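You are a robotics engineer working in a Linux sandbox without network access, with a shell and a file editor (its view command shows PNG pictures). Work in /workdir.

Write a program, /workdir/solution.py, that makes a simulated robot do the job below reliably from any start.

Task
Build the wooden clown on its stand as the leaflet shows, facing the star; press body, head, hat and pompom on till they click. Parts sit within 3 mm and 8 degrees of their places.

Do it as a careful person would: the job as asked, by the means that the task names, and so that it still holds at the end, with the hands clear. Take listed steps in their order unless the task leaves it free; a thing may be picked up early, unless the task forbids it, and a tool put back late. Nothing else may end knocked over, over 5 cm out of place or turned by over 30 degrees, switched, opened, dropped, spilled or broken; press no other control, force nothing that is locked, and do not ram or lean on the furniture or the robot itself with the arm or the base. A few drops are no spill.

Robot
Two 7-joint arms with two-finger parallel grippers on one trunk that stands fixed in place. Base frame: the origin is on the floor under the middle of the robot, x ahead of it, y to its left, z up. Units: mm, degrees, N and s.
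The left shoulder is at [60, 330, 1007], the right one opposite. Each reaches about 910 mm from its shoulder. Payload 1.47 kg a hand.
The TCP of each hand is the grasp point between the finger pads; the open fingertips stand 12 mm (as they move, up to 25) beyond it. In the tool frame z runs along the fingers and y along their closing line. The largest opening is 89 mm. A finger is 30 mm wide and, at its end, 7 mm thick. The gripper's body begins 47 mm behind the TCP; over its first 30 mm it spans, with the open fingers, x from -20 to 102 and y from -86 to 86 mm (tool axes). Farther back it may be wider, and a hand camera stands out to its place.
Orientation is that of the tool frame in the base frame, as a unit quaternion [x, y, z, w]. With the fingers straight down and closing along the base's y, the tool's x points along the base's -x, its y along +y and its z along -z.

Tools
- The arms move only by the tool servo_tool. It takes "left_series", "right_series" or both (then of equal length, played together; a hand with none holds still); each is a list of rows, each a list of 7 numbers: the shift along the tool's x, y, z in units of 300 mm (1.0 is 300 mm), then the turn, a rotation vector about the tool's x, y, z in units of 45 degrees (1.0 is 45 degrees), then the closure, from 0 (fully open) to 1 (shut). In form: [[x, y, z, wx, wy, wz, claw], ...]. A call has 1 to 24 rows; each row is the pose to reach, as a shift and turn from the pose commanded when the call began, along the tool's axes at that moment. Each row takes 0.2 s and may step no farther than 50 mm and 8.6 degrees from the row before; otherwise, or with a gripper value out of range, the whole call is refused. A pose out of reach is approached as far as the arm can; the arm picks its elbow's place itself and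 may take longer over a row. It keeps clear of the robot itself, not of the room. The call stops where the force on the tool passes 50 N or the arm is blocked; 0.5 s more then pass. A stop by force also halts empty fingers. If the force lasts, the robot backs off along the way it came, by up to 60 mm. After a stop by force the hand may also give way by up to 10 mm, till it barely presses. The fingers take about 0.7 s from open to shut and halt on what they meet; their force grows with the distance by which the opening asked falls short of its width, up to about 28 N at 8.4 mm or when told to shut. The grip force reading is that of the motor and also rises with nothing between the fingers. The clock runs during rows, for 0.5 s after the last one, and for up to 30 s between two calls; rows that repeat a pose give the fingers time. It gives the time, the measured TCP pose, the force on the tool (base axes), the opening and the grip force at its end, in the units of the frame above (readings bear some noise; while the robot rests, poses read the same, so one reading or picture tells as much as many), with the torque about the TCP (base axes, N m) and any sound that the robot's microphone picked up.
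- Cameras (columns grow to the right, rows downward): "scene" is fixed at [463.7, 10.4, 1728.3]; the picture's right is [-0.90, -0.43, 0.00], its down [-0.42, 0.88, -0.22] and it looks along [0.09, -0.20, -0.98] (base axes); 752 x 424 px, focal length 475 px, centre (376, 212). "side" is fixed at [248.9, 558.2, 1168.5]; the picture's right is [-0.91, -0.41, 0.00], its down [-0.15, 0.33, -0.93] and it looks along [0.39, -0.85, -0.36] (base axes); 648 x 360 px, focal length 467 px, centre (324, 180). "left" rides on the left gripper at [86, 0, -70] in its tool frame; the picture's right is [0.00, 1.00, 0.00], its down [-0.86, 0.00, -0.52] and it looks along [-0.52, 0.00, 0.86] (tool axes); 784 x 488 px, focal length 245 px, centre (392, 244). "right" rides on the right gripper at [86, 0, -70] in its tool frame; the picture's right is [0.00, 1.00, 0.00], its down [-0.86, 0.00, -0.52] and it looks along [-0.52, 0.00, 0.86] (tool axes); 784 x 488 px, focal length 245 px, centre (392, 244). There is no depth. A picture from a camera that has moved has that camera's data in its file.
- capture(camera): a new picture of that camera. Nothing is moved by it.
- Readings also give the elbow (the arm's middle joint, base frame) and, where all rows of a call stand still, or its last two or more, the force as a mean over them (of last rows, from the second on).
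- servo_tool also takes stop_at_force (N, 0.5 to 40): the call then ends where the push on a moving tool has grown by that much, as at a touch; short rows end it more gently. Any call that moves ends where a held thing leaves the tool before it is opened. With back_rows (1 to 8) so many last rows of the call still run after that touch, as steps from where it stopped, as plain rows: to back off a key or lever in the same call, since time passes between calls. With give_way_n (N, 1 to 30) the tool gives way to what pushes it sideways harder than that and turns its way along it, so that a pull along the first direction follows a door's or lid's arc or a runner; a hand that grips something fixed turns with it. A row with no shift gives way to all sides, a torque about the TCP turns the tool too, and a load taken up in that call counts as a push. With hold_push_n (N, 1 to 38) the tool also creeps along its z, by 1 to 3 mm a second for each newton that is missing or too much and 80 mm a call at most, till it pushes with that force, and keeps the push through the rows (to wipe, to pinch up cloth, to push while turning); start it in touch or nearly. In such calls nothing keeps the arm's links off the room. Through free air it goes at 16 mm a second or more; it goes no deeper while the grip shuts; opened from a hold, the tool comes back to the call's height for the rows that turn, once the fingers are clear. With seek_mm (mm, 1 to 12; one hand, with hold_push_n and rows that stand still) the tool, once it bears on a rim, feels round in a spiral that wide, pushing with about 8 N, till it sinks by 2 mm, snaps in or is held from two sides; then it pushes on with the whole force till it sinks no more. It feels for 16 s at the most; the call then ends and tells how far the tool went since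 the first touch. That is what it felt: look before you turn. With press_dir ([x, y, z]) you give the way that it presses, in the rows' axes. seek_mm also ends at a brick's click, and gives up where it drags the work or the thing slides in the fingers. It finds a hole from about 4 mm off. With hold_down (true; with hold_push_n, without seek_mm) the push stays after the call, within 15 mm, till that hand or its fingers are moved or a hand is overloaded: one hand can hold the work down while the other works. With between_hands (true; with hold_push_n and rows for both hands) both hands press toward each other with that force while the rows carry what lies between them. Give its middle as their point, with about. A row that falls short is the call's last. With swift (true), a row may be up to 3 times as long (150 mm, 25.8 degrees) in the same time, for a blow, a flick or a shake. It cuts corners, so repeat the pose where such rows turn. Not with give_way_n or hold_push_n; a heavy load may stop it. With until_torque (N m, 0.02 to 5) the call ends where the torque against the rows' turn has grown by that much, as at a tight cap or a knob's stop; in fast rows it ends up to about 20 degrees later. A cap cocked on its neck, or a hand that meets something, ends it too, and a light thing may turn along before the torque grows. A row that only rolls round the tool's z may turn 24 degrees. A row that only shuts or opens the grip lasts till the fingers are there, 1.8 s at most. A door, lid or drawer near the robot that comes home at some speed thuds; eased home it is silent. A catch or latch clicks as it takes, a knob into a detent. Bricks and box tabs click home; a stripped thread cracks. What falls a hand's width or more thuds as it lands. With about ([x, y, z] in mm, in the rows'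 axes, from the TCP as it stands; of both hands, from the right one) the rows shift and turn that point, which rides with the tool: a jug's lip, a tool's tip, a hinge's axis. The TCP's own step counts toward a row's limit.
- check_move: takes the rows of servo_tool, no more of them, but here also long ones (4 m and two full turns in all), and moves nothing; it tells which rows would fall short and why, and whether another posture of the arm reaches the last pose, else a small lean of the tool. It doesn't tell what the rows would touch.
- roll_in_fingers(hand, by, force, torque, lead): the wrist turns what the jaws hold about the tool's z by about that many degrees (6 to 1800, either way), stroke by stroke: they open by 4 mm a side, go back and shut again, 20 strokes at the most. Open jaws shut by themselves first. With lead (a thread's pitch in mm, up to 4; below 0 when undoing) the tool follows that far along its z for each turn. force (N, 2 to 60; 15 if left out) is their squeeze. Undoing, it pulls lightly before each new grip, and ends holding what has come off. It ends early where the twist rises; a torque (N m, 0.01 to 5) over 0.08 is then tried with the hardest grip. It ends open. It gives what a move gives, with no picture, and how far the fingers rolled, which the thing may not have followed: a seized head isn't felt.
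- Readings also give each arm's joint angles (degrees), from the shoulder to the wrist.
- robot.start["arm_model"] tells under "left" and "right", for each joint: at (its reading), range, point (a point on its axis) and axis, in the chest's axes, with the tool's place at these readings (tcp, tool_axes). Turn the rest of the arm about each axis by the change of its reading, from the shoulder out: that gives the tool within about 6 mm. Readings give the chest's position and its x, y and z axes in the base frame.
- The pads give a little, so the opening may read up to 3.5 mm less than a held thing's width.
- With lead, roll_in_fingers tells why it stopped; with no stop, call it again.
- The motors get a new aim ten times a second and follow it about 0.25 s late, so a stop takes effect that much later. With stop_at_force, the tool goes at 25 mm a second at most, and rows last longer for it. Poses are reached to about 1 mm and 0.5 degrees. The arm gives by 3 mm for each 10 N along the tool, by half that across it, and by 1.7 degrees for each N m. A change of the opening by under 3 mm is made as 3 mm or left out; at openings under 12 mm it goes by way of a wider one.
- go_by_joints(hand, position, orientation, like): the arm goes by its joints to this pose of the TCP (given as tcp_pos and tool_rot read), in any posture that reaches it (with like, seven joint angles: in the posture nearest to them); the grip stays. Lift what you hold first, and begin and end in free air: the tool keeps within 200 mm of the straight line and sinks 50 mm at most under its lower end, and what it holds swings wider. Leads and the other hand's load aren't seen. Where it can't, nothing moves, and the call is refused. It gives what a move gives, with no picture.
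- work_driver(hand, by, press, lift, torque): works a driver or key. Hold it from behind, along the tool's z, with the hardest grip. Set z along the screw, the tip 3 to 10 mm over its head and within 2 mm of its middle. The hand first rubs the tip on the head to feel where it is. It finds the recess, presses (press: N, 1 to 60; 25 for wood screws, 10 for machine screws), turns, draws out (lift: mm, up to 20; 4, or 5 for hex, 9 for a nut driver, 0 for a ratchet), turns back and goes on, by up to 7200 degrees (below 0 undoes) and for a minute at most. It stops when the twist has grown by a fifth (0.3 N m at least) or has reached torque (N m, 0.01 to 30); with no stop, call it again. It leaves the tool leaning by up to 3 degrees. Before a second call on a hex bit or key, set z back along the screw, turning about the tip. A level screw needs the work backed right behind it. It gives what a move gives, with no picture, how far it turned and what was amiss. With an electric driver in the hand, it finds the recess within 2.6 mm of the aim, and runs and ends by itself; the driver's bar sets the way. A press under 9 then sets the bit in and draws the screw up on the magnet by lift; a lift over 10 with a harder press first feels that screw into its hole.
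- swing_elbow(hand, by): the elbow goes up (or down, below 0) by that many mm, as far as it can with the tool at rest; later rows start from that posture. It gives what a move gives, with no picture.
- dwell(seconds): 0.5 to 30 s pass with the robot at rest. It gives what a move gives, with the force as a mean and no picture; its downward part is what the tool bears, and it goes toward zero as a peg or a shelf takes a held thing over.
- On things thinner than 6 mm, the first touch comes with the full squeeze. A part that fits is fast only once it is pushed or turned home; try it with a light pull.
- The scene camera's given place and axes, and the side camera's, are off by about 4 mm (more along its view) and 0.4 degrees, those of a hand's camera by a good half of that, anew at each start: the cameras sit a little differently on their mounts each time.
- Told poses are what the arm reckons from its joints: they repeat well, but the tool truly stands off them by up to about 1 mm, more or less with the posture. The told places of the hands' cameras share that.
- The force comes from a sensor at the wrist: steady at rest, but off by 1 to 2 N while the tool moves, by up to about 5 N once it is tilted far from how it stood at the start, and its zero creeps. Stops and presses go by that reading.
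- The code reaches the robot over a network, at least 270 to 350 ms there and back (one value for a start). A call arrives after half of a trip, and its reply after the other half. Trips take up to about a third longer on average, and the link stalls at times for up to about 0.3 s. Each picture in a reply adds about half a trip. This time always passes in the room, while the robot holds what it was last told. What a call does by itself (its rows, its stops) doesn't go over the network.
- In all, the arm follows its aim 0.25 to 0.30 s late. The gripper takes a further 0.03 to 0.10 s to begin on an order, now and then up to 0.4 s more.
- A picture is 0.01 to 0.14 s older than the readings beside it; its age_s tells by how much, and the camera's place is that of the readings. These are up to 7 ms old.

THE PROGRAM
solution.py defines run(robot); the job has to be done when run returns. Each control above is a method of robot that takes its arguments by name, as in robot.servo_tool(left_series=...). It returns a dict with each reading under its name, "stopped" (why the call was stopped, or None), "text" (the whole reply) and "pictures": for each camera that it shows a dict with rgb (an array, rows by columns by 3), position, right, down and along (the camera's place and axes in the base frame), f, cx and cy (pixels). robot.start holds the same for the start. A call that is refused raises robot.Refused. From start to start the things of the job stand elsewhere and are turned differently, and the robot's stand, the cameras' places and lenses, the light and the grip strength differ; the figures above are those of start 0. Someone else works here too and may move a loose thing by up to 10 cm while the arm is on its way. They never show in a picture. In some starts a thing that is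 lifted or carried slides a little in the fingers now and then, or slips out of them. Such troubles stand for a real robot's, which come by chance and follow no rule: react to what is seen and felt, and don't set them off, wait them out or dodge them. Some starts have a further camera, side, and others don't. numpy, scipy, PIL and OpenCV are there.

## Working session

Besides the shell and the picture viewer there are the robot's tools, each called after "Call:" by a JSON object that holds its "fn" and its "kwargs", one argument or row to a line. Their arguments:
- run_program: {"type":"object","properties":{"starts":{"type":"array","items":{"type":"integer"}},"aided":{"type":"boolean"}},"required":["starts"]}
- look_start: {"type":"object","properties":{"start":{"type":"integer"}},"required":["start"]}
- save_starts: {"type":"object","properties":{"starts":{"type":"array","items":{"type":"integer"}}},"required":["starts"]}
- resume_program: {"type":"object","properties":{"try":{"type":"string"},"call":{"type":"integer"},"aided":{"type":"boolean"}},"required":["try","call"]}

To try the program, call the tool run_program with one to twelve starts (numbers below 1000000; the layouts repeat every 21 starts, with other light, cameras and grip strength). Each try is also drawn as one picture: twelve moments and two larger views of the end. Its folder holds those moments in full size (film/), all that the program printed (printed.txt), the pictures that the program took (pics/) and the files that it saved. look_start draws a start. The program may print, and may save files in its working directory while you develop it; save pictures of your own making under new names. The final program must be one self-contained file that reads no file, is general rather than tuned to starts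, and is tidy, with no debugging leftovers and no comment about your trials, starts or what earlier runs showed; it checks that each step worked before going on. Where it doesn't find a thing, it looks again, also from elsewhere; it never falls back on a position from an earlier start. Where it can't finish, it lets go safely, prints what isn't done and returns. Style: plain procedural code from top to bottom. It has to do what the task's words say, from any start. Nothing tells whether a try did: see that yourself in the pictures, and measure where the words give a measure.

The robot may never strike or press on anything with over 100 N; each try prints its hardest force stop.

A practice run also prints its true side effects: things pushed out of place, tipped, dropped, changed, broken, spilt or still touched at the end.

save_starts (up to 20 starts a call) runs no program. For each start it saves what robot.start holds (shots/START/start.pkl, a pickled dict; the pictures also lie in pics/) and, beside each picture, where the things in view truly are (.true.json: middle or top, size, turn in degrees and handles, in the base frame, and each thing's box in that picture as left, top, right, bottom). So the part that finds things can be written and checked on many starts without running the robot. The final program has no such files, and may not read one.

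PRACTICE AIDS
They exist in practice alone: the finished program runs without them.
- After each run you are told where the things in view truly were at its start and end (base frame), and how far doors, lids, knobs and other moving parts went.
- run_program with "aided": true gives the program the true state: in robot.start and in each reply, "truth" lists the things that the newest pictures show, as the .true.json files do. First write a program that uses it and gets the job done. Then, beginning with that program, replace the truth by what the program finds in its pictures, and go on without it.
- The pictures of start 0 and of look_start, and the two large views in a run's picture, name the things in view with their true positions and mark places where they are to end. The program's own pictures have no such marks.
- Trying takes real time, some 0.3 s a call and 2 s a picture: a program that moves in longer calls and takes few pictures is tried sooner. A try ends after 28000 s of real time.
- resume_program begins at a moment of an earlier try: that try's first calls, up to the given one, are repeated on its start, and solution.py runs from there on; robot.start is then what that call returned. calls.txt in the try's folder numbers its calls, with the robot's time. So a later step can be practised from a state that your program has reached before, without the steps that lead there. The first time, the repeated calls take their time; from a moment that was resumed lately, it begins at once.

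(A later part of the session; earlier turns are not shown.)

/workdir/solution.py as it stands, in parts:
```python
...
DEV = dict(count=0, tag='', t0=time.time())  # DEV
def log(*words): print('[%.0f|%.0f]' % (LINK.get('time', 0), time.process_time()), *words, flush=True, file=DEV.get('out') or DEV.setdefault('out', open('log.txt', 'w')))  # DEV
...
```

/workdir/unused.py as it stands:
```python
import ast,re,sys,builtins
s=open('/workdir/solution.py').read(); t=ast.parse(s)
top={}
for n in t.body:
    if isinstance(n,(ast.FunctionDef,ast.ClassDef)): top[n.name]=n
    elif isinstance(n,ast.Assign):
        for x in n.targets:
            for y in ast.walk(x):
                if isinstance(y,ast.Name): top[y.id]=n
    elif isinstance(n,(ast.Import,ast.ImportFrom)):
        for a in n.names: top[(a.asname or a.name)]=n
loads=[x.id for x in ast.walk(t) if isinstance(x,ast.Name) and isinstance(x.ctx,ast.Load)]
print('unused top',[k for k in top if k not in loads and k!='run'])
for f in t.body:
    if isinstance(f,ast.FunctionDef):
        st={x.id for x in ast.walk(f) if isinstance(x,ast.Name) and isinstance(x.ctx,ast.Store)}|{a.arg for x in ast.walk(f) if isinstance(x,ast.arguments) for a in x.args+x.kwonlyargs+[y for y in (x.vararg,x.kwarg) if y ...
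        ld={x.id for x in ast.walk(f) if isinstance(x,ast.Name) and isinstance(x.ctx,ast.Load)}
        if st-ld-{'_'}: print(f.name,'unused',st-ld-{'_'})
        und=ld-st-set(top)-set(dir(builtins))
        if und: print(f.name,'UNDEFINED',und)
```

```bash
cd /workdir; ./lg 036_start146 2 905 1150 | grep -v -E "route|spin |\] hop|picture|rival|watch|meeting" | cut -c1-170 | head -90
```

```text
[910|117] glide left [599. -13.7 868.5] err [-0.8 0.1 -0.1] F [0. 0.5 0.2] w 33.3 
[911|117] glide left [598.7 -13.8 868.5] err [-0.3 -0.1 0. ] F [-0.1 0.6 -0.2] w 36.5 
[911|117] hold arm 2 support 0.84 of 271 score 1.43 shift [ 0.2 -0.6 -0.4] turn [ 0.1 1.1 -1. ] marked 0.58
[914|117] glide left [603.3 -23.7 862.5] err [-0.7 -0. -0.6] F [0. 0.4 0.2] w 36.5 
[916|117] glide left [615.4 -49.9 846.9] err [1.1 0.1 0.8] F [-0.1 0.5 0.3] w 36.5 
[917|117] glide left [613. -50.1 845.6] err [-1.3 -0.1 -0.5] F [-0.2 0.5 0.2] w 36.5 
[919|117] glide left [613.8 -50. 846.1] err [0.8 0.1 0.5] F [1.4 0.4 0.6] w 13.4 
[919|117] gripped arm opening 13.4 of 14.2
[921|117] glide right [602.7 -89.2 838.7] err [ 0.1 -0.1 0.1] F [ 0.6 -2.5 2.9] w 61.4 
[923|117] glide right [ 592.1 -133.4 839.9] err [-0.3 -0.4 -0.3] F [ 0.3 -2.5 2.8] w 61.4 
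[923|117] hold arm 2 support 0.77 of 203 score 1.12 shift [-0.1 -0.1 -0.1] turn [ 0.6 0.3 -0.7] marked 0.59
[923|117] == arm mount left tilt 52 width 14.2
[938|118] glide left [656.8 -19.4 889.6] err [ 0. -0.5 -1.2] F [ 0.2 -0.2 0.6] w 13.4 
[938|118] still there? stand support 0.77 of 232 moved [0.9 1. 0. ] [-0. -0. -0.] 
[955|120] hold arm 3 support 0.77 of 205 score 1.19 shift [ 0.5 0.2 -0.7] turn [-0.4 0.1 0.9] marked 0.38
[955|120] fitted arm 0.75/208 stand 0.88/225 body 0.90/427 spread [0.3 0.3 0.4 1. 0.5 0.6]
[955|120] line up: shift [ 1.6 1.6 -9.2] swing 1.6
[958|120] glide left [658.7 -17.4 880.9] err [0.7 0.4 0.4] F [0.5 0. 0.8] w 13.4 
[959|120] glide left [657.6 -17.9 880.8] err [-0.4 -0.1 0.3] F [ 0.3 -0.2 0.9] w 13.4 
[959|120] hold arm 2 support 0.73 of 147 score 1.14 shift [-0.5 -0. 0.4] turn [-0.1 -1. -0.1] marked 1.55
[959|120] fitted arm 0.74/150 stand 0.86/133 body 0.89/300 spread [0.2 0.3 0.4 1.1 0.7 0.6]
[959|120] line up: shift [-0.3 0.2 0.2] swing 1.1
[962|120] glide left [656.8 -17.2 880.9] err [-0.7 0.7 -0.2] F [ 0.2 -0.2 0.5] w 13.4 
[963|120] glide left [658.1 -18.2 880.5] err [ 0.6 -0.3 -0.6] F [0.4 0.1 0.9] w 13.4 
[965|120] glide left [657.6 -17.3 875.4] err [0.1 0.6 5.3] F [0.4 0.5 1.1] w 13.4 stopped in row 7 (left hand): the force on the tool changed by as much as was asked; the
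[967|120] glide left [657.3 -17.9 875.2] err [-0.2 -0. 5.1] F [0.5 0.4 1.6] w 13.4 stopped in row 4 (left hand): the force on the tool changed by as much as was asked; th
[967|121] hold arm 2 support 0.75 of 142 score 1.12 shift [-0. -0.2 -0.1] turn [-0.1 0.8 -0.8] marked 0.02
[967|121] fitted arm 0.73/144 stand 0.83/133 body 0.88/293 spread [0.2 0.3 0.4 1.2 0.7 0.7]
[970|121] glide left [657.4 -17.3 891.4] err [0.1 0.7 0.3] F [ 0.1 -0.2 0.5] w 13.4 
[970|121] SETBACK the arm missed its peg
[970|121] plan arm left total 0.3 first 0.0 grips 4435 1
[970|121] == arm mount left tilt 50 width 14.2
[981|121] glide left [658.1 -18.4 891.2] err [ 0.3 -0.2 0.3] F [ 0.4 -0.3 0.4] w 13.4 
[981|122] still there? stand support 0.80 of 217 moved [0.3 0.2 0. ] [-0. -0. -0.2] 
[997|124] hold arm 3 support 0.67 of 195 score 1.11 shift [ 0.3 -0. -0.7] turn [-0.1 -0.4 0.3] marked 0.87
[997|124] fitted arm 0.66/193 stand 0.89/220 body 0.91/357 spread [0.3 0.3 0.4 1.2 0.7 0.7]
[997|124] line up: shift [ 0.3 1.6 -11.5] swing 0.3
[1000|124] glide left [658.5 -17.3 879.8] err [ 0.2 -0.1 0.3] F [ 0.3 -0.1 0.8] w 13.4 
[1000|125] hold arm 2 support 0.68 of 137 score 1.10 shift [-0.2 0. 0.3] turn [-0.1 0. 0.1] marked 1.55
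[1000|125] fitted arm 0.66/140 stand 0.83/126 body 0.89/243 spread [0.2 0.3 0.4 1.2 0.9 0.7]
[1000|125] line up: shift [-0.1 0.1 0. ] swing 0.7
[1002|125] glide left [658.1 -17.3 879.4] err [-0.3 -0.3 -0.1] F [0. 0. 0.6] w 13.4 
[1004|125] glide left [658.5 -16.4 880. ] err [0.1 0.6 0.5] F [ 0.2 -0.3 0.4] w 13.4 
[1006|125] glide left [659. -16.8 868.5] err [-0.3 0.1 0. ] F [0.2 0. 0.8] w 13.4 
[1006|125] entered at tap 0
[1008|125] glide left [659.2 -17.1 865.2] err [-0.1 -0.2 0.1] F [-0.5 0.2 2.4] w 13.4 
[1008|125] hold arm 2 support 0.63 of 137 score 1.07 shift [-0.3 -1.3 0.1] turn [98.5 0.7 89. ] LOOSE SLID marked 0.37
[1008|125] fitted arm 0.61/138 stand 0.84/124 body 0.88/240 spread [0.2 0.3 0.5 1.2 0.9 0.7]
[1011|125] glide left [659.2 -17.2 889.6] err [-0. 0.1 0.1] F [ 0.2 -0.2 0.6] w 13.4 
[1011|125] SETBACK the arm missed its peg
[1045|131] fitted shoe 0.74/60 stand 0.93/177 spread [0.6 0.8 0.4 1.1 1.9 3.2]
[1045|132] hanging support 0.44 against 0.74 
[1045|132] fitted shoe 0.69/34 stand 0.94/174 spread [0.8 0.8 0.7 1.8 1.9 5.7]
[1045|132] hanging support 0.30 against 0.69 
[1045|134] plan arm left total 18.7 first 0.0 grips 4429 116
[1045|134] == arm pass right tilt 135 width 53.8
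[1063|137] glide left [642.7 -25. 904. ] err [-0.6 0. -0.3] F [ 0.4 -0.4 0.6] w 13.1 
[1086|138] glide right [ 628.4 -134.3 847.8] err [0. 0. 0.] F [ 0.8 -0.9 0.5] w 75.5 
[1086|138] hold arm 2 support 0.60 of 198 score 1.10 shift [1.1 1.2 0.4] turn [-58.1 -1.4 -52.7] SLID marked 0.14
[1086|138] SETBACK the arm has slid in the fingers
[1086|140] plan arm left total 19.7 first 0.0 grips 4509 117
[1086|140] == arm pass right tilt 180 width 53.8
[1121|147] hold arm 2 support 0.64 of 210 score 1.22 shift [-0.4 1.2 0.3] turn [-38.7 0.9 -37.7] SLID marked 0.65
[1121|147] SETBACK the arm has slid in the fingers
[1132|148] glide left [616.4 7.9 940.4] err [ 0. 0. -0.1] F [0. 0.8 0.1] w 13.1 
[1143|149] glide left [ 559.3 -176.3 771.5] err [ 0.1 -0.2 0.5] F [ 0.1 -0.1 1.1] w 13.1 stopped in row 8 (left hand): the force on the tool changed by as much as was ask
[1144|149] glide left [ 559.2 -176. 771.3] err [0. 0.1 0.3] F [-0.2 0.1 0.4] w 13.1 
[1146|149] glide left [ 559.2 -176.1 771.3] err [ 0. -0.1 0. ] F [-0.1 0.3 0.3] w 22.1 
[1148|149] glide left [ 530.9 -153.6 798.8] err [-0.7 0. -0.1] F [0.1 0.3 0.8] w 22.1 
```

```bash
cd /workdir; ./lg 036_start150 2 850 960 | grep -v -E "route|spin |\] hop|rival|watch|meeting" | cut -c1-200 | head -50
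```

```text
[863|111] picture p126 left arm mount
[872|112] picture p127 left arm mount
[879|112] picture p128 left arm mount
[879|114] candidate arm [569.1 172.2 747. ] tilt 66 score 1.48 support 0.76
[879|114] candidate arm [569.1 172.2 746.9] tilt 66 score 1.47 support 0.75
[879|114] candidate arm [569.1 172.2 746.9] tilt 66 score 1.48 support 0.76
[879|114] candidate arm [569.1 172.2 746.9] tilt 66 score 1.48 support 0.76
[879|114] inspected arm score 1.48 
[879|117] plan arm right total 14.3 first 4.9 grips 4828 151
[879|117] == arm pick right tilt 20 width 14.0
[894|117] glide right [568.3 137.5 816.3] err [0.1 0. 0. ] F [ 0.5 -0.4 0. ] w 36.3 
[894|117] picture p129 right arm pick
[894|117] still there? arm support 0.84 of 118 moved [ 0.7 -0.3 0. ] [-0.3 -0.4 -0.9] 
[896|117] glide right [568.5 141.7 803.6] err [-0.3 -0. -1. ] F [ 0.7 -0.4 0.1] w 36.3 
[898|117] glide right [571.6 153.2 774.2] err [0. 0.6 0.7] F [ 0.5 -0.1 0.4] w 36.3 
[900|117] glide right [572.2 152. 772.8] err [ 0.6 -0.6 -0.7] F [ 0.3 -0.4 0.3] w 36.3 
[901|117] glide right [574.3 153.2 779.5] err [2.1 1.2 6.7] F [ 0.8 -0.6 4.6] w 0.0 stopped in row 1 (right hand): the force on the tool passed its limit at 50 N (the reading
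[901|117] gripped arm opening 0.0 of 14.0
[903|117] glide right [574.4 153.1 779.8] err [ 0.1 -0.1 0.3] F [ 0.3 -0.2 -0.1] w 21.9 
[905|117] glide right [565.3 137. 810.9] err [-2.9 -0.5 -5.6] F [-0.2 -0.3 -0.5] w 21.9 
[905|117] SETBACK the right hand got no hold of the arm
[915|117] picture p130 left arm pick
[923|118] picture p131 left arm pick
[930|118] picture p132 left arm pick
[930|120] candidate arm [564.9 173.2 747.3] tilt 68 score 1.57 support 0.78
[930|120] candidate arm [564.9 173.2 747.3] tilt 68 score 1.57 support 0.77
[930|120] candidate arm [564.9 173.1 747.3] tilt 68 score 1.57 support 0.78
[930|120] candidate arm [564.9 173.2 747.3] tilt 67 score 1.57 support 0.78
[930|120] inspected arm score 1.57 
[930|123] plan arm left total 14.7 first 4.8 grips 4922 185
[930|123] == arm pick left tilt 3 width 54.0
[941|123] glide left [556.5 172.3 810.5] err [0.3 0. 0.3] F [0.5 0.3 0.3] w 60.0 
[942|123] glide left [556.3 172.4 810.6] err [-0.2 0.1 0.1] F [0.4 0.4 0.3] w 75.9 
[942|123] picture p133 left arm pick
[942|123] still there? arm support 0.91 of 116 moved [-0. -0.2 -0.1] [-0.4 0.5 -0.3] 
[944|123] glide left [556.4 171.4 799. ] err [-0.2 -0.2 0.8] F [ 0.5 -0.1 0.4] w 75.9 
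[946|123] glide left [557.7 170.6 765.5] err [0.1 0.2 0.3] F [ 0.3 -0.2 0.2] w 75.9 
[948|123] glide left [557.9 170.8 765.8] err [0.2 0.2 0.3] F [0.2 0.4 3. ] w 51.9 
[948|123] gripped arm opening 51.9 of 54.0
[950|123] glide left [557.3 170.7 799.9] err [-0.6 -0.1 -0.9] F [0.7 0.2 0.2] w 51.9 
[950|123] picture p134 left arm pick
[950|123] hold arm 1 support 0.82 of 141 score 1.28 shift [-0.7 0.5 -0.2] turn [ 0.2 -0.2 -0.3] marked -0.00
[950|123] == arm pass right tilt 47 width 13.6
[956|126] glide left [556.5 172.9 848.8] err [0.5 0.3 0.9] F [0.4 0.1 0.1] w 51.9 
```

```bash
cd /workdir && ls && wc -l src/*.py && diff -rq src src_036; grep -n "def measure_hold" -A70 src/g_hands.py | head -120
```

```text
__pycache__
ba_dev.py
bal.py
bench.py
build.py
calfit.py
carry.py
crop.py
crops.py
dev.py
drops.py
e.py
e1.py
e2.py
e3.py
e4.py
e5.py
ed.py
feet.py
gaps.py
geo.py
grips.py
groups.py
hard.py
hopstat.py
kin.py
lean.py
lg
lib0.py
lib1.py
mkexp.py
mkroom.py
mont.py
pics
pom.py
pom2.py
pom3.py
py
raw.py
rooms
runs
seats.py
shapefit.py
shapes.tpl
shapevals.pkl
shots
show_truth.py
slips.py
smoke.py
solution.py
src
src_014
src_015
src_016
src_017
src_018
src_019
src_020
src_024
src_025_before
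src_029
src_030
src_032
src_034
src_035
src_036
start0
stress_tail.py
t1.py
t_carry.py
t_clown.py
t_edge.py
t_meet.py
t_meet2.py
t_pres.py
t_refind.py
t_rest.py
t_route.py
t_sw.py
tp.py
unused.py
v.py
when.py
x1.py
x2.py
x_collect.py
x_survey.py
   113 src/a_head.py
    28 src/a_log.py
    66 src/b_shapes.py
    44 src/b_shapes2.py
    92 src/b_shapes3.py
   298 src/c_vision.py
   285 src/c_vision2.py
   482 src/d_arms.py
   199 src/e_survey.py
   470 src/f_plan.py
   807 src/g_hands.py
   180 src/h_job.py
  3064 total
220:def measure_hold(hand, pictures, steady=False):
221-    """Finds how a part sits in a hand, and tells whether it has slid much.
222-
223-    Only a clear slide counts in a single picture, or if the hold is steady: just seen from all sides.
224-    """
225-    arm = ARMS[hand]
226-    part, around = arm['load'], known_things(arm['load'])
227-    kind, settled = part['kind'], arm['pose'] @ arm['settled']
228-    best = snug = dict(part, pose=settled, steady=steady)
229-    refine(pictures, snug, around, (4, 3, 2, 2), hand, hold_leeway(hand))
230-    margin = (0.03 if kind in PLAIN else 0.08) * (1 + (len(pictures) == 1)) + 0.08 * steady
231-    rivals = [(shifted(settled, 4 * hold_leeway(hand)[0][:, 0]), 1), (part['pose'], 6)]
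232-    if kind == 'pompom':
233-        turned = dict(snug)
234-        if turn_to_tufts(pictures, turned, around, 0.8):
235-            best, rivals = refine(pictures, turned, around, (4, 3, 2, 2), hand, hold_leeway(hand, 2, 6)), []
236-    elif snug['support'] < 0.7:
237-        rivals.append((slid_pose(hand, pictures), 6))
238-    for pose, twist in rivals:
239-        rival = dict(part, pose=pose, steady=steady)
240-        refine(pictures, rival, around, (8, 6, 4, 3, 2), hand, hold_leeway(hand, 3, twist))
241-        log('  rival score %.2f support %.2f against %.2f %.2f' % (rival['score'], rival['support'], best['score'], best['support']), truth_error(rival))  # DEV
242-        if rival['support'] > max(best['support'] + margin, 0.5) and rival['score'] > best['score']:
243-            best = rival
244-    tilt, spin = misfit(kind, best['pose'], part['pose'])[2:]
245-    slid = length(centre_of(best) - centre_of(part)) > 4 or max(tilt, abs(spin)) > 11
246-    change = invert(arm['pose']) @ best['pose'] @ invert(arm['grip'])  # DEV
247-    log('hold', kind, len(pictures), 'support %.2f of %d score %.2f' % (best['support'], best['shown'], best['score']), 'shift', (centre_of(best) - centre_of(part)) @ arm['pose'][:3, :3], 'turn', to_vector(change[:3, :3]), truth_error(best), 'LOOSE' * (best is not snug), 'SLID' * int(slid), 'marked %.2f' % best.get('marked', 0) if kind in SPINS else '')  # DEV
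248-    if is_missing(best):
249-        carry_loads(take_readings(LINK['robot'].dwell(seconds=1.5)))
250-        if abs(arm['opening'] - arm['width']) > 4 or len(pictures) > (1 if best['support'] < 0.2 else 2):
251-            put_away(hand)
252-            raise Setback('the %s is not seen in the %s hand' % (kind, hand))
253-    elif best is not snug or len(pictures) > 1:
254-        arm['grip'], part['pose'] = invert(arm['pose']) @ best['pose'], best['pose']
255-        if best is not snug or len(pictures) > 2 or slid:
256-            arm['settled'] = arm['grip']
257-        return slid
258-    return False
259-
260-
261-def check_hold(hand, pictures, steady=False):
262-    if measure_hold(hand, pictures, steady):
263-        raise Setback('the %s has slid in the fingers' % ARMS[hand]['load']['kind'])
264-
265-
266-def measure_seat(part, seat, pictures, hand, steady=False):
267-    """Fits a part with the stand and with what carries it; gives its seat in the base frame, as a hand reckons.
268-
269-    Stand and carrier are given little leeway if they are steady: just seen from all sides.
270-    """
271-    stand, carrier = the('stand'), the(STEPS[part['kind']]['carrier'])
272-    things = [part, stand] + [carrier] * (carrier is not stand)
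273-    leeways = [hold_leeway(hand) if holder_of(part) else PLACED_LEEWAY]
274-    for axes, *sizes in (STAND_LEEWAY, CARRIER_LEEWAY):
275-        leeways.append((axes, *np.multiply(sizes, 0.15 if steady else 1)))
276-    formers = [thing['pose'] for thing in things]
277-    fit(pictures, things, leeways[:len(things)], known_things(*things), (6, 4, 3, 2, 2), hand)
278-    log('  fitted', ' '.join('%s %.2f/%d %s' % (t['kind'], t['support'], t['shown'], truth_error(t)) for t in things), 'spread', part.get('spread', np.zeros(6)).round(1))  # DEV
279-    if is_missing(carrier):
280-        if stand['support'] < 0.6:
281-            for thing, pose in zip(things, formers):
282-                thing['pose'] = pose
283-            stand['lost'] = True
284-            raise Setback('the stand is not where it was')
285-        things.pop()['pose'] = formers[2]
286-    move_stand(formers[1], things)
287-    if holder_of(part):
288-        ARMS[hand]['grip'] = invert(ARMS[hand]['pose']) @ part['pose']
289-    return place_of(part['kind'], seat)
290-
```

```bash
cd /workdir && grep -n "measure_hold\|spin_to_marks" src/*.py; grep -n "def lower_onto" -A90 src/*.py | head -140
```

```text
src/c_vision2.py:140:def spin_to_marks(pictures, thing, around):
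src/c_vision2.py:209:    if thing['kind'] in SPINS and not thing.get('steady') and spin_to_marks(pictures, thing, around):
src/g_hands.py:220:def measure_hold(hand, pictures, steady=False):
src/g_hands.py:262:    if measure_hold(hand, pictures, steady):
src/g_hands.py:357:    if kind == 'head' and spin_to_marks(pictures, part, around):
src/g_hands.py:699:        measure_hold(hand, pictures)
src/g_hands.py:691:def lower_onto(hand, part, seat, tool, drop, steady):
src/g_hands.py-692-    """Slides a held part down its peg, to a height of drop over its seat, and makes sure that it is on."""
src/g_hands.py-693-    arm, kind = ARMS[hand], part['kind']
src/g_hands.py-694-    entry, clicks = STEPS[kind]['entry'], LINK['clicks']
src/g_hands.py-695-    stray = RNG.normal(0, min(0.4 * part.get('peg misses', 0), 1), 3) * [1, 1, 0]
src/g_hands.py-696-    tool = find_entry(hand, kind, shifted(tool, stray), drop)
src/g_hands.py-697-    for _ in range(3):
src/g_hands.py-698-        pictures = [snapshot(each) for each in HANDS]
src/g_hands.py-699-        measure_hold(hand, pictures)
src/g_hands.py-700-        place = measure_seat(part, seat, pictures, hand, steady)
src/g_hands.py-701-        side, height, tilt, spin = misfit(kind, part['pose'], place)
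src/g_hands.py-702-        log('descended', kind, 'side %.1f height %.1f of %.0f tilt %.1f spin %.1f' % (side, height, drop, tilt, spin), 'hand', (arm['pose'] - tool)[:3, 3], 'F', arm['force'])  # DEV
src/g_hands.py-703-        if LINK['clicks'] == clicks and (side > 3.5 or height > entry - 2.5 or tilt > 25):
src/g_hands.py-704-            break
src/g_hands.py-705-        middle, upright = centre_of(part) if kind in ROUND else part['pose'][:3, 3], aligned(kind, place, part['pose'])
src/g_hands.py-706-        swing = upright[:3, :3] @ part['pose'][:3, :3].T if tilt > 4 else turn('Z', -spin)
src/g_hands.py-707-        goal = frame(middle, swing) @ shifted(arm['pose'], -middle)
src/g_hands.py-708-        if tilt > 4 or abs(spin) > 1.5:
src/g_hands.py-709-            feel_to(hand, goal)
src/g_hands.py-710-        down = height < drop + 3 + 1.5 * (kind in CLICKING) or LINK['clicks'] > clicks
src/g_hands.py-711-        if down or feel_to(hand, shifted(goal, (drop - height) * UP), 8, 3) < 2:
src/g_hands.py-712-            return
src/g_hands.py-713-    else:
src/g_hands.py-714-        if kind != 'shoe' or height < 25:
src/g_hands.py-715-            return
src/g_hands.py-716-    glide(hand, [shifted(arm['pose'], (tool[2, 3] + entry + HOVER - arm['pose'][2, 3]) * UP)], 6)
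src/g_hands.py-717-    part.update({'peg misses': part.get('peg misses', 0) + 1, 'fallen': True})
src/g_hands.py-718-    ROOM['jostled'] = part['peg misses'] % 2 == 0
src/g_hands.py-719-    raise Setback('the %s missed its peg' % kind)
src/g_hands.py-720-
src/g_hands.py-721-
src/g_hands.py-722-def mount(part, move):
src/g_hands.py-723-    hand, stand, kind = move['hand'], the('stand'), part['kind']
src/g_hands.py-724-    arm, entry, clicks = ARMS[hand], STEPS[kind]['entry'], LINK['clicks']
src/g_hands.py-725-    seat = min(free_seats(kind), key=lambda seat: misfit(kind, move['place'], place_of(kind, seat))[0])
src/g_hands.py-726-    drop = max(0, misfit(kind, move['place'], place_of(kind, seat))[1])
src/g_hands.py-727-    tool = move['place'] @ invert(arm['grip'])
src/g_hands.py-728-    coming = inverse(hand, np.array([tool, backed(tool, BACK_OFF)]), move['posture'], 14)[0]
src/g_hands.py-729-    park(OTHER[hand])
src/g_hands.py-730-    try:
src/g_hands.py-731-        go_to(hand, shifted(tool, (entry - drop + HOVER) * UP), move['posture'])
src/g_hands.py-732-        check_presence(stand, snapshot(hand))
src/g_hands.py-733-        pictures = side_views(OTHER[hand], part, place_of(kind, seat)[:3, 3] + entry * UP, coming)
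src/g_hands.py-734-        lower_onto(hand, part, seat, line_up(hand, part, seat, pictures), drop, len(pictures) > 1)
src/g_hands.py-735-        if DEV.get('peg press'): clicks += 1  # DEV
src/g_hands.py-736-        if kind in CLICKING and LINK['clicks'] == clicks:
src/g_hands.py-737-            press(hand)
src/g_hands.py-738-        let_go(hand)
src/g_hands.py-739-    finally:
src/g_hands.py-740-        side, height = misfit(kind, part['pose'], place_of(kind, seat))[:2]
src/g_hands.py-741-        if not holder_of(part) and side < 8 and height < entry + HOVER + 5:       # let go, or slipped out over its peg
src/g_hands.py-742-            part.update(seat=seat, pose=place_of(kind, seat), clicked=LINK['clicks'] > clicks, lost=False,
src/g_hands.py-743-                        fault='is not checked')
src/g_hands.py-744-    judge_seat(part, [snapshot(hand), snapshot(OTHER[hand])])
src/g_hands.py-745-
src/g_hands.py-746-
src/g_hands.py-747-def straighten(part, place):
src/g_hands.py-748-    """Takes a placed part again, and turns it and pushes it to where it belongs."""
src/g_hands.py-749-    kind = part['kind']
src/g_hands.py-750-    move = plan_touch(part, *grips_for(part), aligned(kind, place, part['pose']))
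src/g_hands.py-751-    hand, clicks, tool = move['hand'], LINK['clicks'], reach_for(part, move)
src/g_hands.py-752-    arm, reckoned = ARMS[hand], shifted(place, (part['pose'] - move['place'])[:3, 3] * [1, 1, 0])
src/g_hands.py-753-    take_hold(hand, part, tool, move['width'])
src/g_hands.py-754-    goal, height = aligned(kind, reckoned, part['pose']) @ invert(arm['grip']), misfit(kind, part['pose'], place)[1]
src/g_hands.py-755-    feel_to(hand, shifted(goal, height * UP), 8, 2)
src/g_hands.py-756-    for _ in range(5 if kind == 'hat' else 1):
src/g_hands.py-757-        feel_to(hand, shifted(goal, min(height, 0) * UP), 8, 2)
src/g_hands.py-758-        if length((goal - arm['pose'])[:2, 3]) < 0.45:
src/g_hands.py-759-            break
src/g_hands.py-760-    if kind in CLICKING and not part['clicked'] and LINK['clicks'] == clicks:
src/g_hands.py-761-        press(hand)
src/g_hands.py-762-    let_go(hand)
src/g_hands.py-763-    part.update(pose=place, clicked=part['clicked'] or LINK['clicks'] > clicks)
src/g_hands.py-764-
src/g_hands.py-765-
src/g_hands.py-766-def swivel(shoe, place):
src/g_hands.py-767-    """Turns a placed shoe by its toe, whatever it carries by now.  Only the last stroke counts as a correction."""
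src/g_hands.py-768-    move = plan_swivel(shoe, place)
src/g_hands.py-769-    make_stroke(move, the('stand'))
src/g_hands.py-770-    shoe.update(pose=move['place'], corrections=shoe['corrections'] - (not move['whole']))
src/g_hands.py-771-
src/g_hands.py-772-
src/g_hands.py-773-def press_home(part, place):
src/g_hands.py-774-    """Presses on the top of a placed part with the fingertips, which hold its peg between them."""
src/g_hands.py-775-    move = plan_touch(part, *pressing_grips(part['kind']), part['pose'])
src/g_hands.py-776-    hand, clicks = move['hand'], LINK['clicks']
src/g_hands.py-777-    ARMS[hand]['width'] = move['width']
src/g_hands.py-778-    if come_in(hand, reach_for(part, move)):
src/g_hands.py-779-        set_opening(hand, 0)
src/g_hands.py-780-        press(hand)
src/g_hands.py-781-    let_go(hand)
```

```bash
cd /workdir && sed -n 130,225p src/c_vision2.py; cat src/a_head.py
```

```text
    hull = apply(thing['pose'], MODELS[thing['kind']]['hull'])
    return (hull[:, 2] - (ROOM['top'] if thing['kind'] in SLABS else ground(hull))).min()


def leeway_at_rest(thing):
    """A thing that stands flat on the ground is kept so; any other may lie anyhow."""
    standing = abs(thing['pose'][2, 2]) > 0.9999 and abs(clearance(thing)) < 1.5
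    return (np.eye(3), (5, 5, 0.2), (0.05, 0.05, 15)) if standing else (np.eye(3), (5, 5, 2), (10, 10, 15))


def spin_to_marks(pictures, thing, around):
    """Turns a part about its axis if its marks agree far better with the pictures then; tells if so.

    The thing gets 'marked', how clearly the marks were seen where they belong.
    """
    model, (colour, axis, step, least) = MODELS[thing['kind']], SPINS[thing['kind']]
    angles = (np.arange(0.0, 360, step) + 180) % 360 - 180
    poses = thing['pose'] @ axis @ frame(rotation=turn('Z', angles)) @ invert(axis)
    points, facings = apply(poses, model['marks']), model['facings'] @ np.swapaxes(poses[:, :3, :3], 1, 2)
    plain = [piece for piece in model['pieces'] if colour not in piece['colours']]
    votes = np.zeros(len(angles))
    for picture in pictures:
        eye = picture['pose'][:3, 3]
        index, seen = index_at(picture, points)
        weights = seen * np.maximum(0, (unit(eye - points) * facings).sum(-1))
        shown = np.nonzero(weights)
        if len(shown[0]):
            bodies = bodies_in(picture, around) + [(plain, thing['pose'])]
            depth, met = first_hits(eye, unit(points[shown] - eye), bodies)
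            alike = np.array([piece is not None and colour in piece['colours'] for piece in met])
            weights[shown] *= (depth > length(points[shown] - eye) - 1.5) & ~alike
            closeness = min(1, 160 / length(centre_of(thing) - eye))
            votes += 5 * closeness * (weights * (MODELS['colours'][index, colour] - least)).mean(1)
    best = (votes - np.abs(angles) / 1000).argmax()
    best = best * (votes[best] > votes[0] + 0.25)
    if best: log('  spin', thing['kind'], 'by %.0f votes %.2f against %.2f' % (angles[best], votes[best], votes[0]))  # DEV
    DEV['votes'] = votes  # DEV
    thing.update(pose=poses[best], marked=votes[best])
    return best > 0


def turn_to_tufts(pictures, thing, around, margin):
    """Turns the pompom about its middle if its tufts, bald cap and hole agree better with the pictures; tells if so."""
    axis, count = thing['pose'][:3, 2], 700
    middle = thing['pose'][:3, 3] + 7.5 * axis
    heights = np.linspace(-1, 1, count)
    ways = np.r_[[axis], turn('ZY', 137.5 * np.arange(count), np.degrees(np.arccos(heights)))[:, :, 2]]
    tufted = np.interp(ways @ ways.T, (-0.85, -0.72, -0.45, -0.1), (0, -1, -1, 1))
    votes = np.zeros(len(ways))
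    for picture in pictures:
        eye, points = picture['pose'][:3, 3], middle + 8.2 * ways
        scale = picture['f'] / project(picture, middle)[1]
        facing = (unit(eye - points) * ways).sum(1)
        seen = index_at(picture, points)[1] & (facing > 0.15)
        seen &= first_hits(eye, unit(points - eye), bodies_in(picture, around))[0] > length(points - eye)
        if (seen & (facing > 0.4)).sum() < 25:
            continue
        grey = np.log(picture['rgb'].mean(2) + 10)
        blurs = [cv2.GaussianBlur(grey, (0, 0), size * scale) for size in (0.5, 1.0, 2.6)]
        speckle = cv2.GaussianBlur(np.abs(grey - blurs[0]), (0, 0), 0.6 * scale)
        column, row = np.where(seen[:, None], project(picture, points)[0], 0).astype(int).T
        weights = seen * np.clip(facing - 0.35, 0, 0.4)
        speckle = np.log(speckle[row, column] + 1e-3)
        speckle = np.clip(speckle - np.percentile(speckle[weights > 0], 75) + 0.55, -0.5, 0.5)
        closeness = min(1, scale / 2) ** 2
        votes += closeness * tufted @ (weights * speckle) / 15
        column, row = np.where(seen[:, None], project(picture, middle + 7.2 * ways)[0], 0).astype(int).T
        pitted = seen * np.minimum(facing, 0.6) * np.clip(((blurs[2] - blurs[1])[row, column] - 0.12) * 8, -1.2, 2)
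        votes += closeness * pitted[(ways @ ways.T).argmin(1)]
    best = votes.argmax() * (votes.max() > 2 * max(votes[0], 0) + margin)
    if best: log('  tufts by %.0f votes %.2f against %.2f' % (angle_between(axis, ways[best]), votes[best], votes[0]))  # DEV
    DEV['votes'] = votes, ways  # DEV
    thing['pose'] = frame(middle, swing_between(axis, ways[best])) @ shifted(thing['pose'], -middle)
    return best > 0


def refine(pictures, thing, around, reaches=(6, 4, 3, 2, 2), anchor=None, leeway=None):
    """Fits a single thing to the pictures and scores it."""
    fit(pictures, [thing], [leeway or leeway_at_rest(thing)], around, reaches, anchor)
    if thing['kind'] in SPINS and not thing.get('steady') and spin_to_marks(pictures, thing, around):
        fit(pictures, [thing], [leeway or leeway_at_rest(thing)], around, reaches, anchor)
    thing['score'] = likeness(pictures, thing['kind'], thing['pose'][None])[0] + thing['support']
    return thing


def best_spin(pictures, thing, around, rests):
    """Tries turns about a thing's middle that mainly move its small features, and keeps the best fit."""
    kind, angles = thing['kind'], np.arange(0, 360, 8.0)
    for _ in range(2 if len(rests) > 1 else int(kind in (*SLABS, 'shoe'))):
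        axes = thing['pose'][:3, :3]
        spins = [turn('Z', [180]) @ axes]
        if len(rests) > 1:
            spins += [axes @ turn(axis, angles) @ turn('Y', flip) for axis in 'XZ' for flip in (0, 180)]
            spins += [scatter(kind, 0, rests, 500)[0]]
        spins = np.concatenate(spins)
        spins = spins[angle_between(spins[:, :, 1], axes[:, 1]) > 15]
"""Builds the wooden clown on its stand.

The hand cameras survey the table and calibrate themselves, and a model of every part is fitted
to the pictures.  Each part is then picked up, passed to the other hand or set down again where
the first grip does not suit its place, lined up over its peg while the free hand watches,
lowered by feel, pressed home if it clicks, and checked.

Units are mm, degrees and N.  A pose is a 4 x 4 matrix in the base frame.
"""
import cv2
import numpy as np
from scipy import ndimage
from scipy.sparse.csgraph import dijkstra
from scipy.spatial import ConvexHull, KDTree
from scipy.spatial.transform import Rotation

HANDS = ('right', 'left')
OTHER = {'right': 'left', 'left': 'right'}
FULL_OPENING = 88.9
UP = np.array([0.0, 0.0, 1.0])
RNG = np.random.default_rng(0)

# The leaflet: each part's seats on the stand (x, y, z, turn), how far its peg goes in, and what carries it.
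STEPS = dict(
    shoe=dict(seats=((-15, 0, 14.5, 0), (15, 0, 14.5, 0)), entry=59.5, carrier='stand'),
    frill=dict(seats=((-15, 0, 26.8, 0), (15, 0, 26.8, 0)), entry=47.2, carrier='stand'),
    bead=dict(seats=((-15, 0, 35, 0), (15, 0, 35, 0)), entry=39, carrier='stand'),
    body=dict(seats=((0, 0, 59.6, 0),), entry=14.4, carrier='stand'),
    arm=dict(seats=((-19, 0, 98.2, 180), (19, 0, 98.2, 0)), entry=10.4, carrier='body'),
    ruff=dict(seats=((0, 0, 113, 0),), entry=22.5, carrier='body'),
    head=dict(seats=((0, 0, 122.4, 0),), entry=13.2, carrier='body'),
    hair=dict(seats=((0, 0, 162.4, 0),), entry=20, carrier='head'),
    hat=dict(seats=((0, 0, 170.6, 0),), entry=11.8, carrier='head'),
    pompom=dict(seats=((0, 0, 196.6, 0),), entry=7, carrier='hat'),
    balloon=dict(seats=((42, 28, 2.4, 0),), entry=11.6, carrier='stand'))
CLICKING = dict(body=(52.8, 8), head=(39.9, 5.8), hat=(25.9, 5), pompom=(16, 0))   # top face and width of the peg on it
LOOSE = ('shoe', 'frill', 'bead', 'ruff', 'hair', 'balloon')
ROUND = ('frill', 'bead', 'ruff', 'hair', 'hat', 'pompom', 'balloon')
TWO_SIDED = ('frill', 'bead', 'ruff', 'hair')

LINK = {}      # the robot, and how many clicks it has heard
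ARMS = {}      # for each hand: its kinematic chain, its readings, its camera and what it holds
ROOM = {}      # table, wall, leaflet and clutter, as surveyed
THINGS = []    # the stand, the rack and the parts, as last seen


# ---------------------------------------------------------------- poses

def frame(position=(0, 0, 0), rotation=np.eye(3)):
    """A pose, or an array of poses, from positions and rotation matrices."""
    position, rotation = np.asarray(position, float), np.asarray(rotation, float)
    pose = np.zeros(np.broadcast_shapes(position.shape[:-1], rotation.shape[:-2]) + (4, 4))
    pose[..., :3, :3], pose[..., :3, 3], pose[..., 3, 3] = rotation, position, 1
    return pose


def turn(axes, *angles):
    """Rotation matrices for successive turns about the moving axes, as in turn('ZY', 90, 45)."""
    angles = np.stack(np.broadcast_arrays(*angles), -1)
    matrices = Rotation.from_euler(axes, angles.reshape(-1, len(axes)), degrees=True).as_matrix()
    return matrices.reshape(angles.shape[:-1] + (3, 3))


def from_vector(vector):
    return Rotation.from_rotvec(vector, degrees=True).as_matrix()


def to_vector(rotation):
    return Rotation.from_matrix(rotation).as_rotvec(degrees=True)


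def invert(pose):
    back = np.swapaxes(pose[..., :3, :3], -1, -2)
    return frame(-(back @ pose[..., :3, 3:])[..., 0], back)


def apply(pose, points):
    """Points (n x 3) carried by a pose, or by each of several poses."""
    return points @ np.swapaxes(pose[..., :3, :3], -1, -2) + pose[..., None, :3, 3]


def shifted(pose, shift):
    return frame(pose[..., :3, 3] + shift, pose[..., :3, :3])


def backed(tools, distance):
    return shifted(tools, -distance * tools[..., :3, 2])


def length(vectors):
    return np.sqrt((np.asarray(vectors) ** 2).sum(-1))


def unit(vectors):
    return vectors / (length(vectors)[..., None] + 1e-12)


def angle_between(a, b):
    return np.degrees(np.arccos(np.clip((unit(a) * unit(b)).sum(-1), -1, 1)))


def swing_between(a, b):
    """The least turn that takes one direction to another."""
    return from_vector(unit(np.cross(a, b)) * angle_between(a, b)[..., None])


def heading(vector):
    return np.degrees(np.arctan2(vector[..., 1], vector[..., 0]))


def aim(azimuth, tilt, roll=0.0):
    """Tool axes with the fingers tilted from straight down towards an azimuth; camera uppermost at no roll."""
    return turn('ZY', azimuth, -np.asarray(tilt)) @ np.diag([1.0, -1.0, -1.0]) @ turn('Z', roll)
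```

```bash
cd /workdir && cat src/h_job.py; cat build.py
```

```text
# ---------------------------------------------------------------- the job

ACTIONS = {'pick': pick, 'pass': pass_over, 'set down': set_down, 'mount': mount, 'shove': shove}


def free_seats(kind):
    taken = [thing['seat'][0, 3] for thing in placed_things() if thing['kind'] == kind]
    return [seat for seat in seats_of(kind) if seat[0, 3] not in taken]


def unfinished(kind):
    """The parts of a kind that are still to be worked on, the most pressing first."""
    parts = [thing for thing in THINGS if thing['kind'] == kind
             and ('seat' not in thing or thing['fault'] and thing.get('corrections', 0) + thing.get('searches', 0) < 5)]
    return sorted(parts, key=lambda part: (not holder_of(part), 'seat' not in part, part.get('setbacks', 0) // 3,
                                           not part.get('fallen'), not part.get('lost')))


def needs_a_look(part):
    doubtful = part['kind'] in MARKED or part.get('fallen') or part['score'] < SURE[part['kind']]
    return doubtful and not part.get('looked') and not holder_of(part)


def carry_out(part, moves):
    for move in moves:
        DEV['tag'] = part['kind'] + ' ' + move['action']; log('==', DEV['tag'], move['hand'], 'tilt %.0f' % angle_between((move.get('place', np.eye(4)) @ move.get('grip', move.get('tool')))[:3, 2], -UP), 'width', move.get('width'))  # DEV
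        ACTIONS[move['action']](part, move)
    for arm in ARMS.values():
        arm['barred'] = []


def set_aside(part):
    """Takes a part of a later step out of the way, if it lies where the growing clown would hem it in."""
    empty_hands()
    stand = the('stand')
    if stand.get('lost') or part.get('lost') or length((centre_of(part) - centre_of(stand))[:2]) > 150:
        return
    moves = plan_aside(part)
    if moves and needs_a_look(part):
        inspect(part)
        return set_aside(part)
    carry_out(part, moves)


def move_balloon(part):
    """Plants the balloon in another hole of its rack, if that lets a hand get at a part; tells whether it does."""
    balloon, step = the('balloon'), STEPS['balloon']
    former, costs = balloon['pose'], {}
    if (balloon is part or balloon.get('lost') or 'seat' in balloon or balloon.get('moves', 0) > 2 or former[2, 2] < 0.9
            or length(centre_of(balloon) - centre_of(part)) > 220 or the('rack').get('lost')):
        return False
    for along in RACK_HOLES:
        balloon['pose'] = the('rack')['pose'] @ frame((along, 0, 2.4))
        if length(balloon['pose'][:3, 3] - former[:3, 3]) > 30:
            costs[along] = pick_cost(part) + pick_cost(balloon)
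    balloon['pose'] = former
    if not np.isfinite(min(costs.values())):
        return False
    log('move balloon', costs)  # DEV
    STEPS['balloon'] = dict(seats=((min(costs, key=costs.get), 0, 2.4, 0),), entry=13.6, carrier='rack')
    try:
        work(['balloon'])
    finally:
        STEPS['balloon'] = step
        balloon.pop('seat', None)
        balloon.update(moves=balloon.get('moves', 0) + 1, corrections=0, misses=0, tries=0)
        part['misses'] = 0
    return True


def check_clown():
    """Looks the clown over for parts that have been turned or knocked off since they were placed."""
    DEV['tag'] = 'check'  # DEV
    middle = 97 if 'seat' in the('body') else 40
    for kinds, height, slopes in ((('pompom',), 180, (65, 65)),
                                  (('shoe', 'arm', 'head', 'balloon'), middle, (70, 70, 45))):
        parts = [part for part in placed_things() if part['kind'] in kinds]
        pictures = views_of(the('stand')['pose'][:3, 3] + height * UP, slopes, parts) if parts else []
        for part in parts if pictures else []:
            part['corrections'] = 1
            judge_seat(part, pictures)


def advance(part):
    """Does the next thing that a part needs."""
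    for thing in THINGS:
        if thing.get('lost') and (thing['pose'] is not None or thing is part or thing['kind'] == 'stand'):
            return find_again(thing)
    if ROOM.pop('jostled', False):
        return check_clown()
    if 'seat' in part:
        return put_right(part)
    empty_hands(but=part)
    if needs_a_look(part):
        return inspect(part)
    hand = holder_of(part)
    failures = part.get('setbacks', 0) - ARMS[hand]['since'] if hand else 0
    seats = [place_of(part['kind'], seat) for seat in free_seats(part['kind'])]
    moves = plan_moves(part, seats, failures > 2) if (failures < 6 if hand else part.get('misses', 0) < 4) else []
    if not moves and hand:
        return put_away(hand)
    if not moves and not part.get('looked'):
        return inspect(part)
    if not moves:
        moves = plan_shove(part, obstacles_besides(part))
        if not (moves and moves[0]['frees'] and part.get('shoves', 0) < 2) and move_balloon(part):
            return
    if not moves:
        raise Setback('no hand gets at the %s' % part['kind'])
    carry_out(part, moves)


def attempt(action, *arguments):
    """Does something and tells whether it worked.  What went wrong is printed."""
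    try:
        action(*arguments)
    except (Setback, LINK['robot'].Refused, LookupError, ValueError) as setback:
        log('SETBACK', setback)  # DEV
        DEV['setbacks'] = DEV.get('setbacks', 0) + 1  # DEV
        if not isinstance(setback, Setback): import traceback; log('EXCEPTION', traceback.format_exc())  # DEV
        print(setback)
        return False
    return True


def insist(action, *arguments):
    """Attempts something till it works, three times at most; tells whether it did."""
    return any(attempt(action, *arguments) for _ in range(3))


def work(kinds):
    """Works on the earliest part of some steps that needs it; tells whether they all come to sit as they should."""
    while True:
        due = [part for kind in kinds for part in unfinished(kind)]
        if not due:
            return True
        if DEV.get('setbacks', 0) > 26 or LINK['time'] > 6000: return False  # DEV
        due[0]['tries'] = due[0].get('tries', 0) + 1
        if due[0]['tries'] > 40 or any(thing.get('lost') and thing.get('searches', 0) > 2 for thing in THINGS):
            return False
        if not attempt(advance, due[0]):
            due[0]['setbacks'] = due[0].get('setbacks', 0) + 1


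def review(kinds):
    """Checks the clown and mends it, till nothing more has to be mended; tells whether the work can go on."""
    for _ in range(3):
        insist(check_clown)
        corrections = sum(part.get('corrections', 0) for part in THINGS)
        if not work(kinds):
            return False
        if corrections == sum(part.get('corrections', 0) for part in THINGS):
            break
    return True


def build():
    """Follows the leaflet step by step, with a review before the body covers the shoes and another at the end."""
    kinds = list(STEPS)
    for done, kind in enumerate(kinds, 1):
        for part in [thing for thing in THINGS if thing['kind'] in kinds[done:-1]]:
            attempt(set_aside, part)
        if not work(kinds[:done]) or kind in ('bead', 'balloon') and not review(kinds[:done]):
            return


def run(robot):
    LINK['robot'] = robot
    build_models()
    build_colour_table()
    load_arms(robot.start)
    if insist(survey, robot.start):
        attempt(build)
    for hand in HANDS:
        insist(put_away, hand)
        insist(park, hand)
    left = [thing for thing in THINGS if thing['kind'] in STEPS and ('seat' not in thing or thing['fault'])]
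    for part in left:
        print('not done: the %s %s' % (part['kind'], part['fault'] if 'seat' in part else 'is not mounted'))
    print('the clown is built' if THINGS and not left else 'the clown is not finished')
import sys,glob
final='final' in sys.argv
extra=[a for a in sys.argv[1:] if a.endswith('.py')]
parts=[]
for m in sorted(glob.glob('/workdir/src/*.py'))+extra:
    L=open(m).read().split('\n')
    if final: L=[l for l in L if not l.rstrip().endswith('# DEV')]
    t='\n'.join(L).strip('\n')
    if t: parts.append(t)
open('/workdir/solution.py','w').write('\n\n\n'.join(parts)+'\n')
compile(open('/workdir/solution.py').read(),'solution.py','exec')
print(sum(p.count('\n')+3 for p in parts),'lines')
```

```bash
cd /workdir && ./py build.py final && ./py unused.py; grep -c "DEV\|log(" solution.py; awk 'length>120' solution.py | wc -l; grep -n "open(\|pickle\|import " solution.py; cp solution.py final_037.py
```

```text
3004 lines
unused top []
3
0
10:import cv2
11:import numpy as np
12:from scipy import ndimage
13:from scipy.sparse.csgraph import dijkstra
14:from scipy.spatial import ConvexHull, KDTree
15:from scipy.spatial.transform import Rotation
2457:    go_to_open(hand, tool, move['posture'], roomy_opening(tool, move['width'], obstacles_besides(part)))
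2465:def go_to_open(hand, tool, posture, opening):
2549:    go_to_open(hand, move['tool'], move['posture'], 0)
2651:    go_to_open(taker, tool, postures[taker], roomy_opening(tool, move['width'], apply(ARMS[giver]['pose'], fingers)))
```

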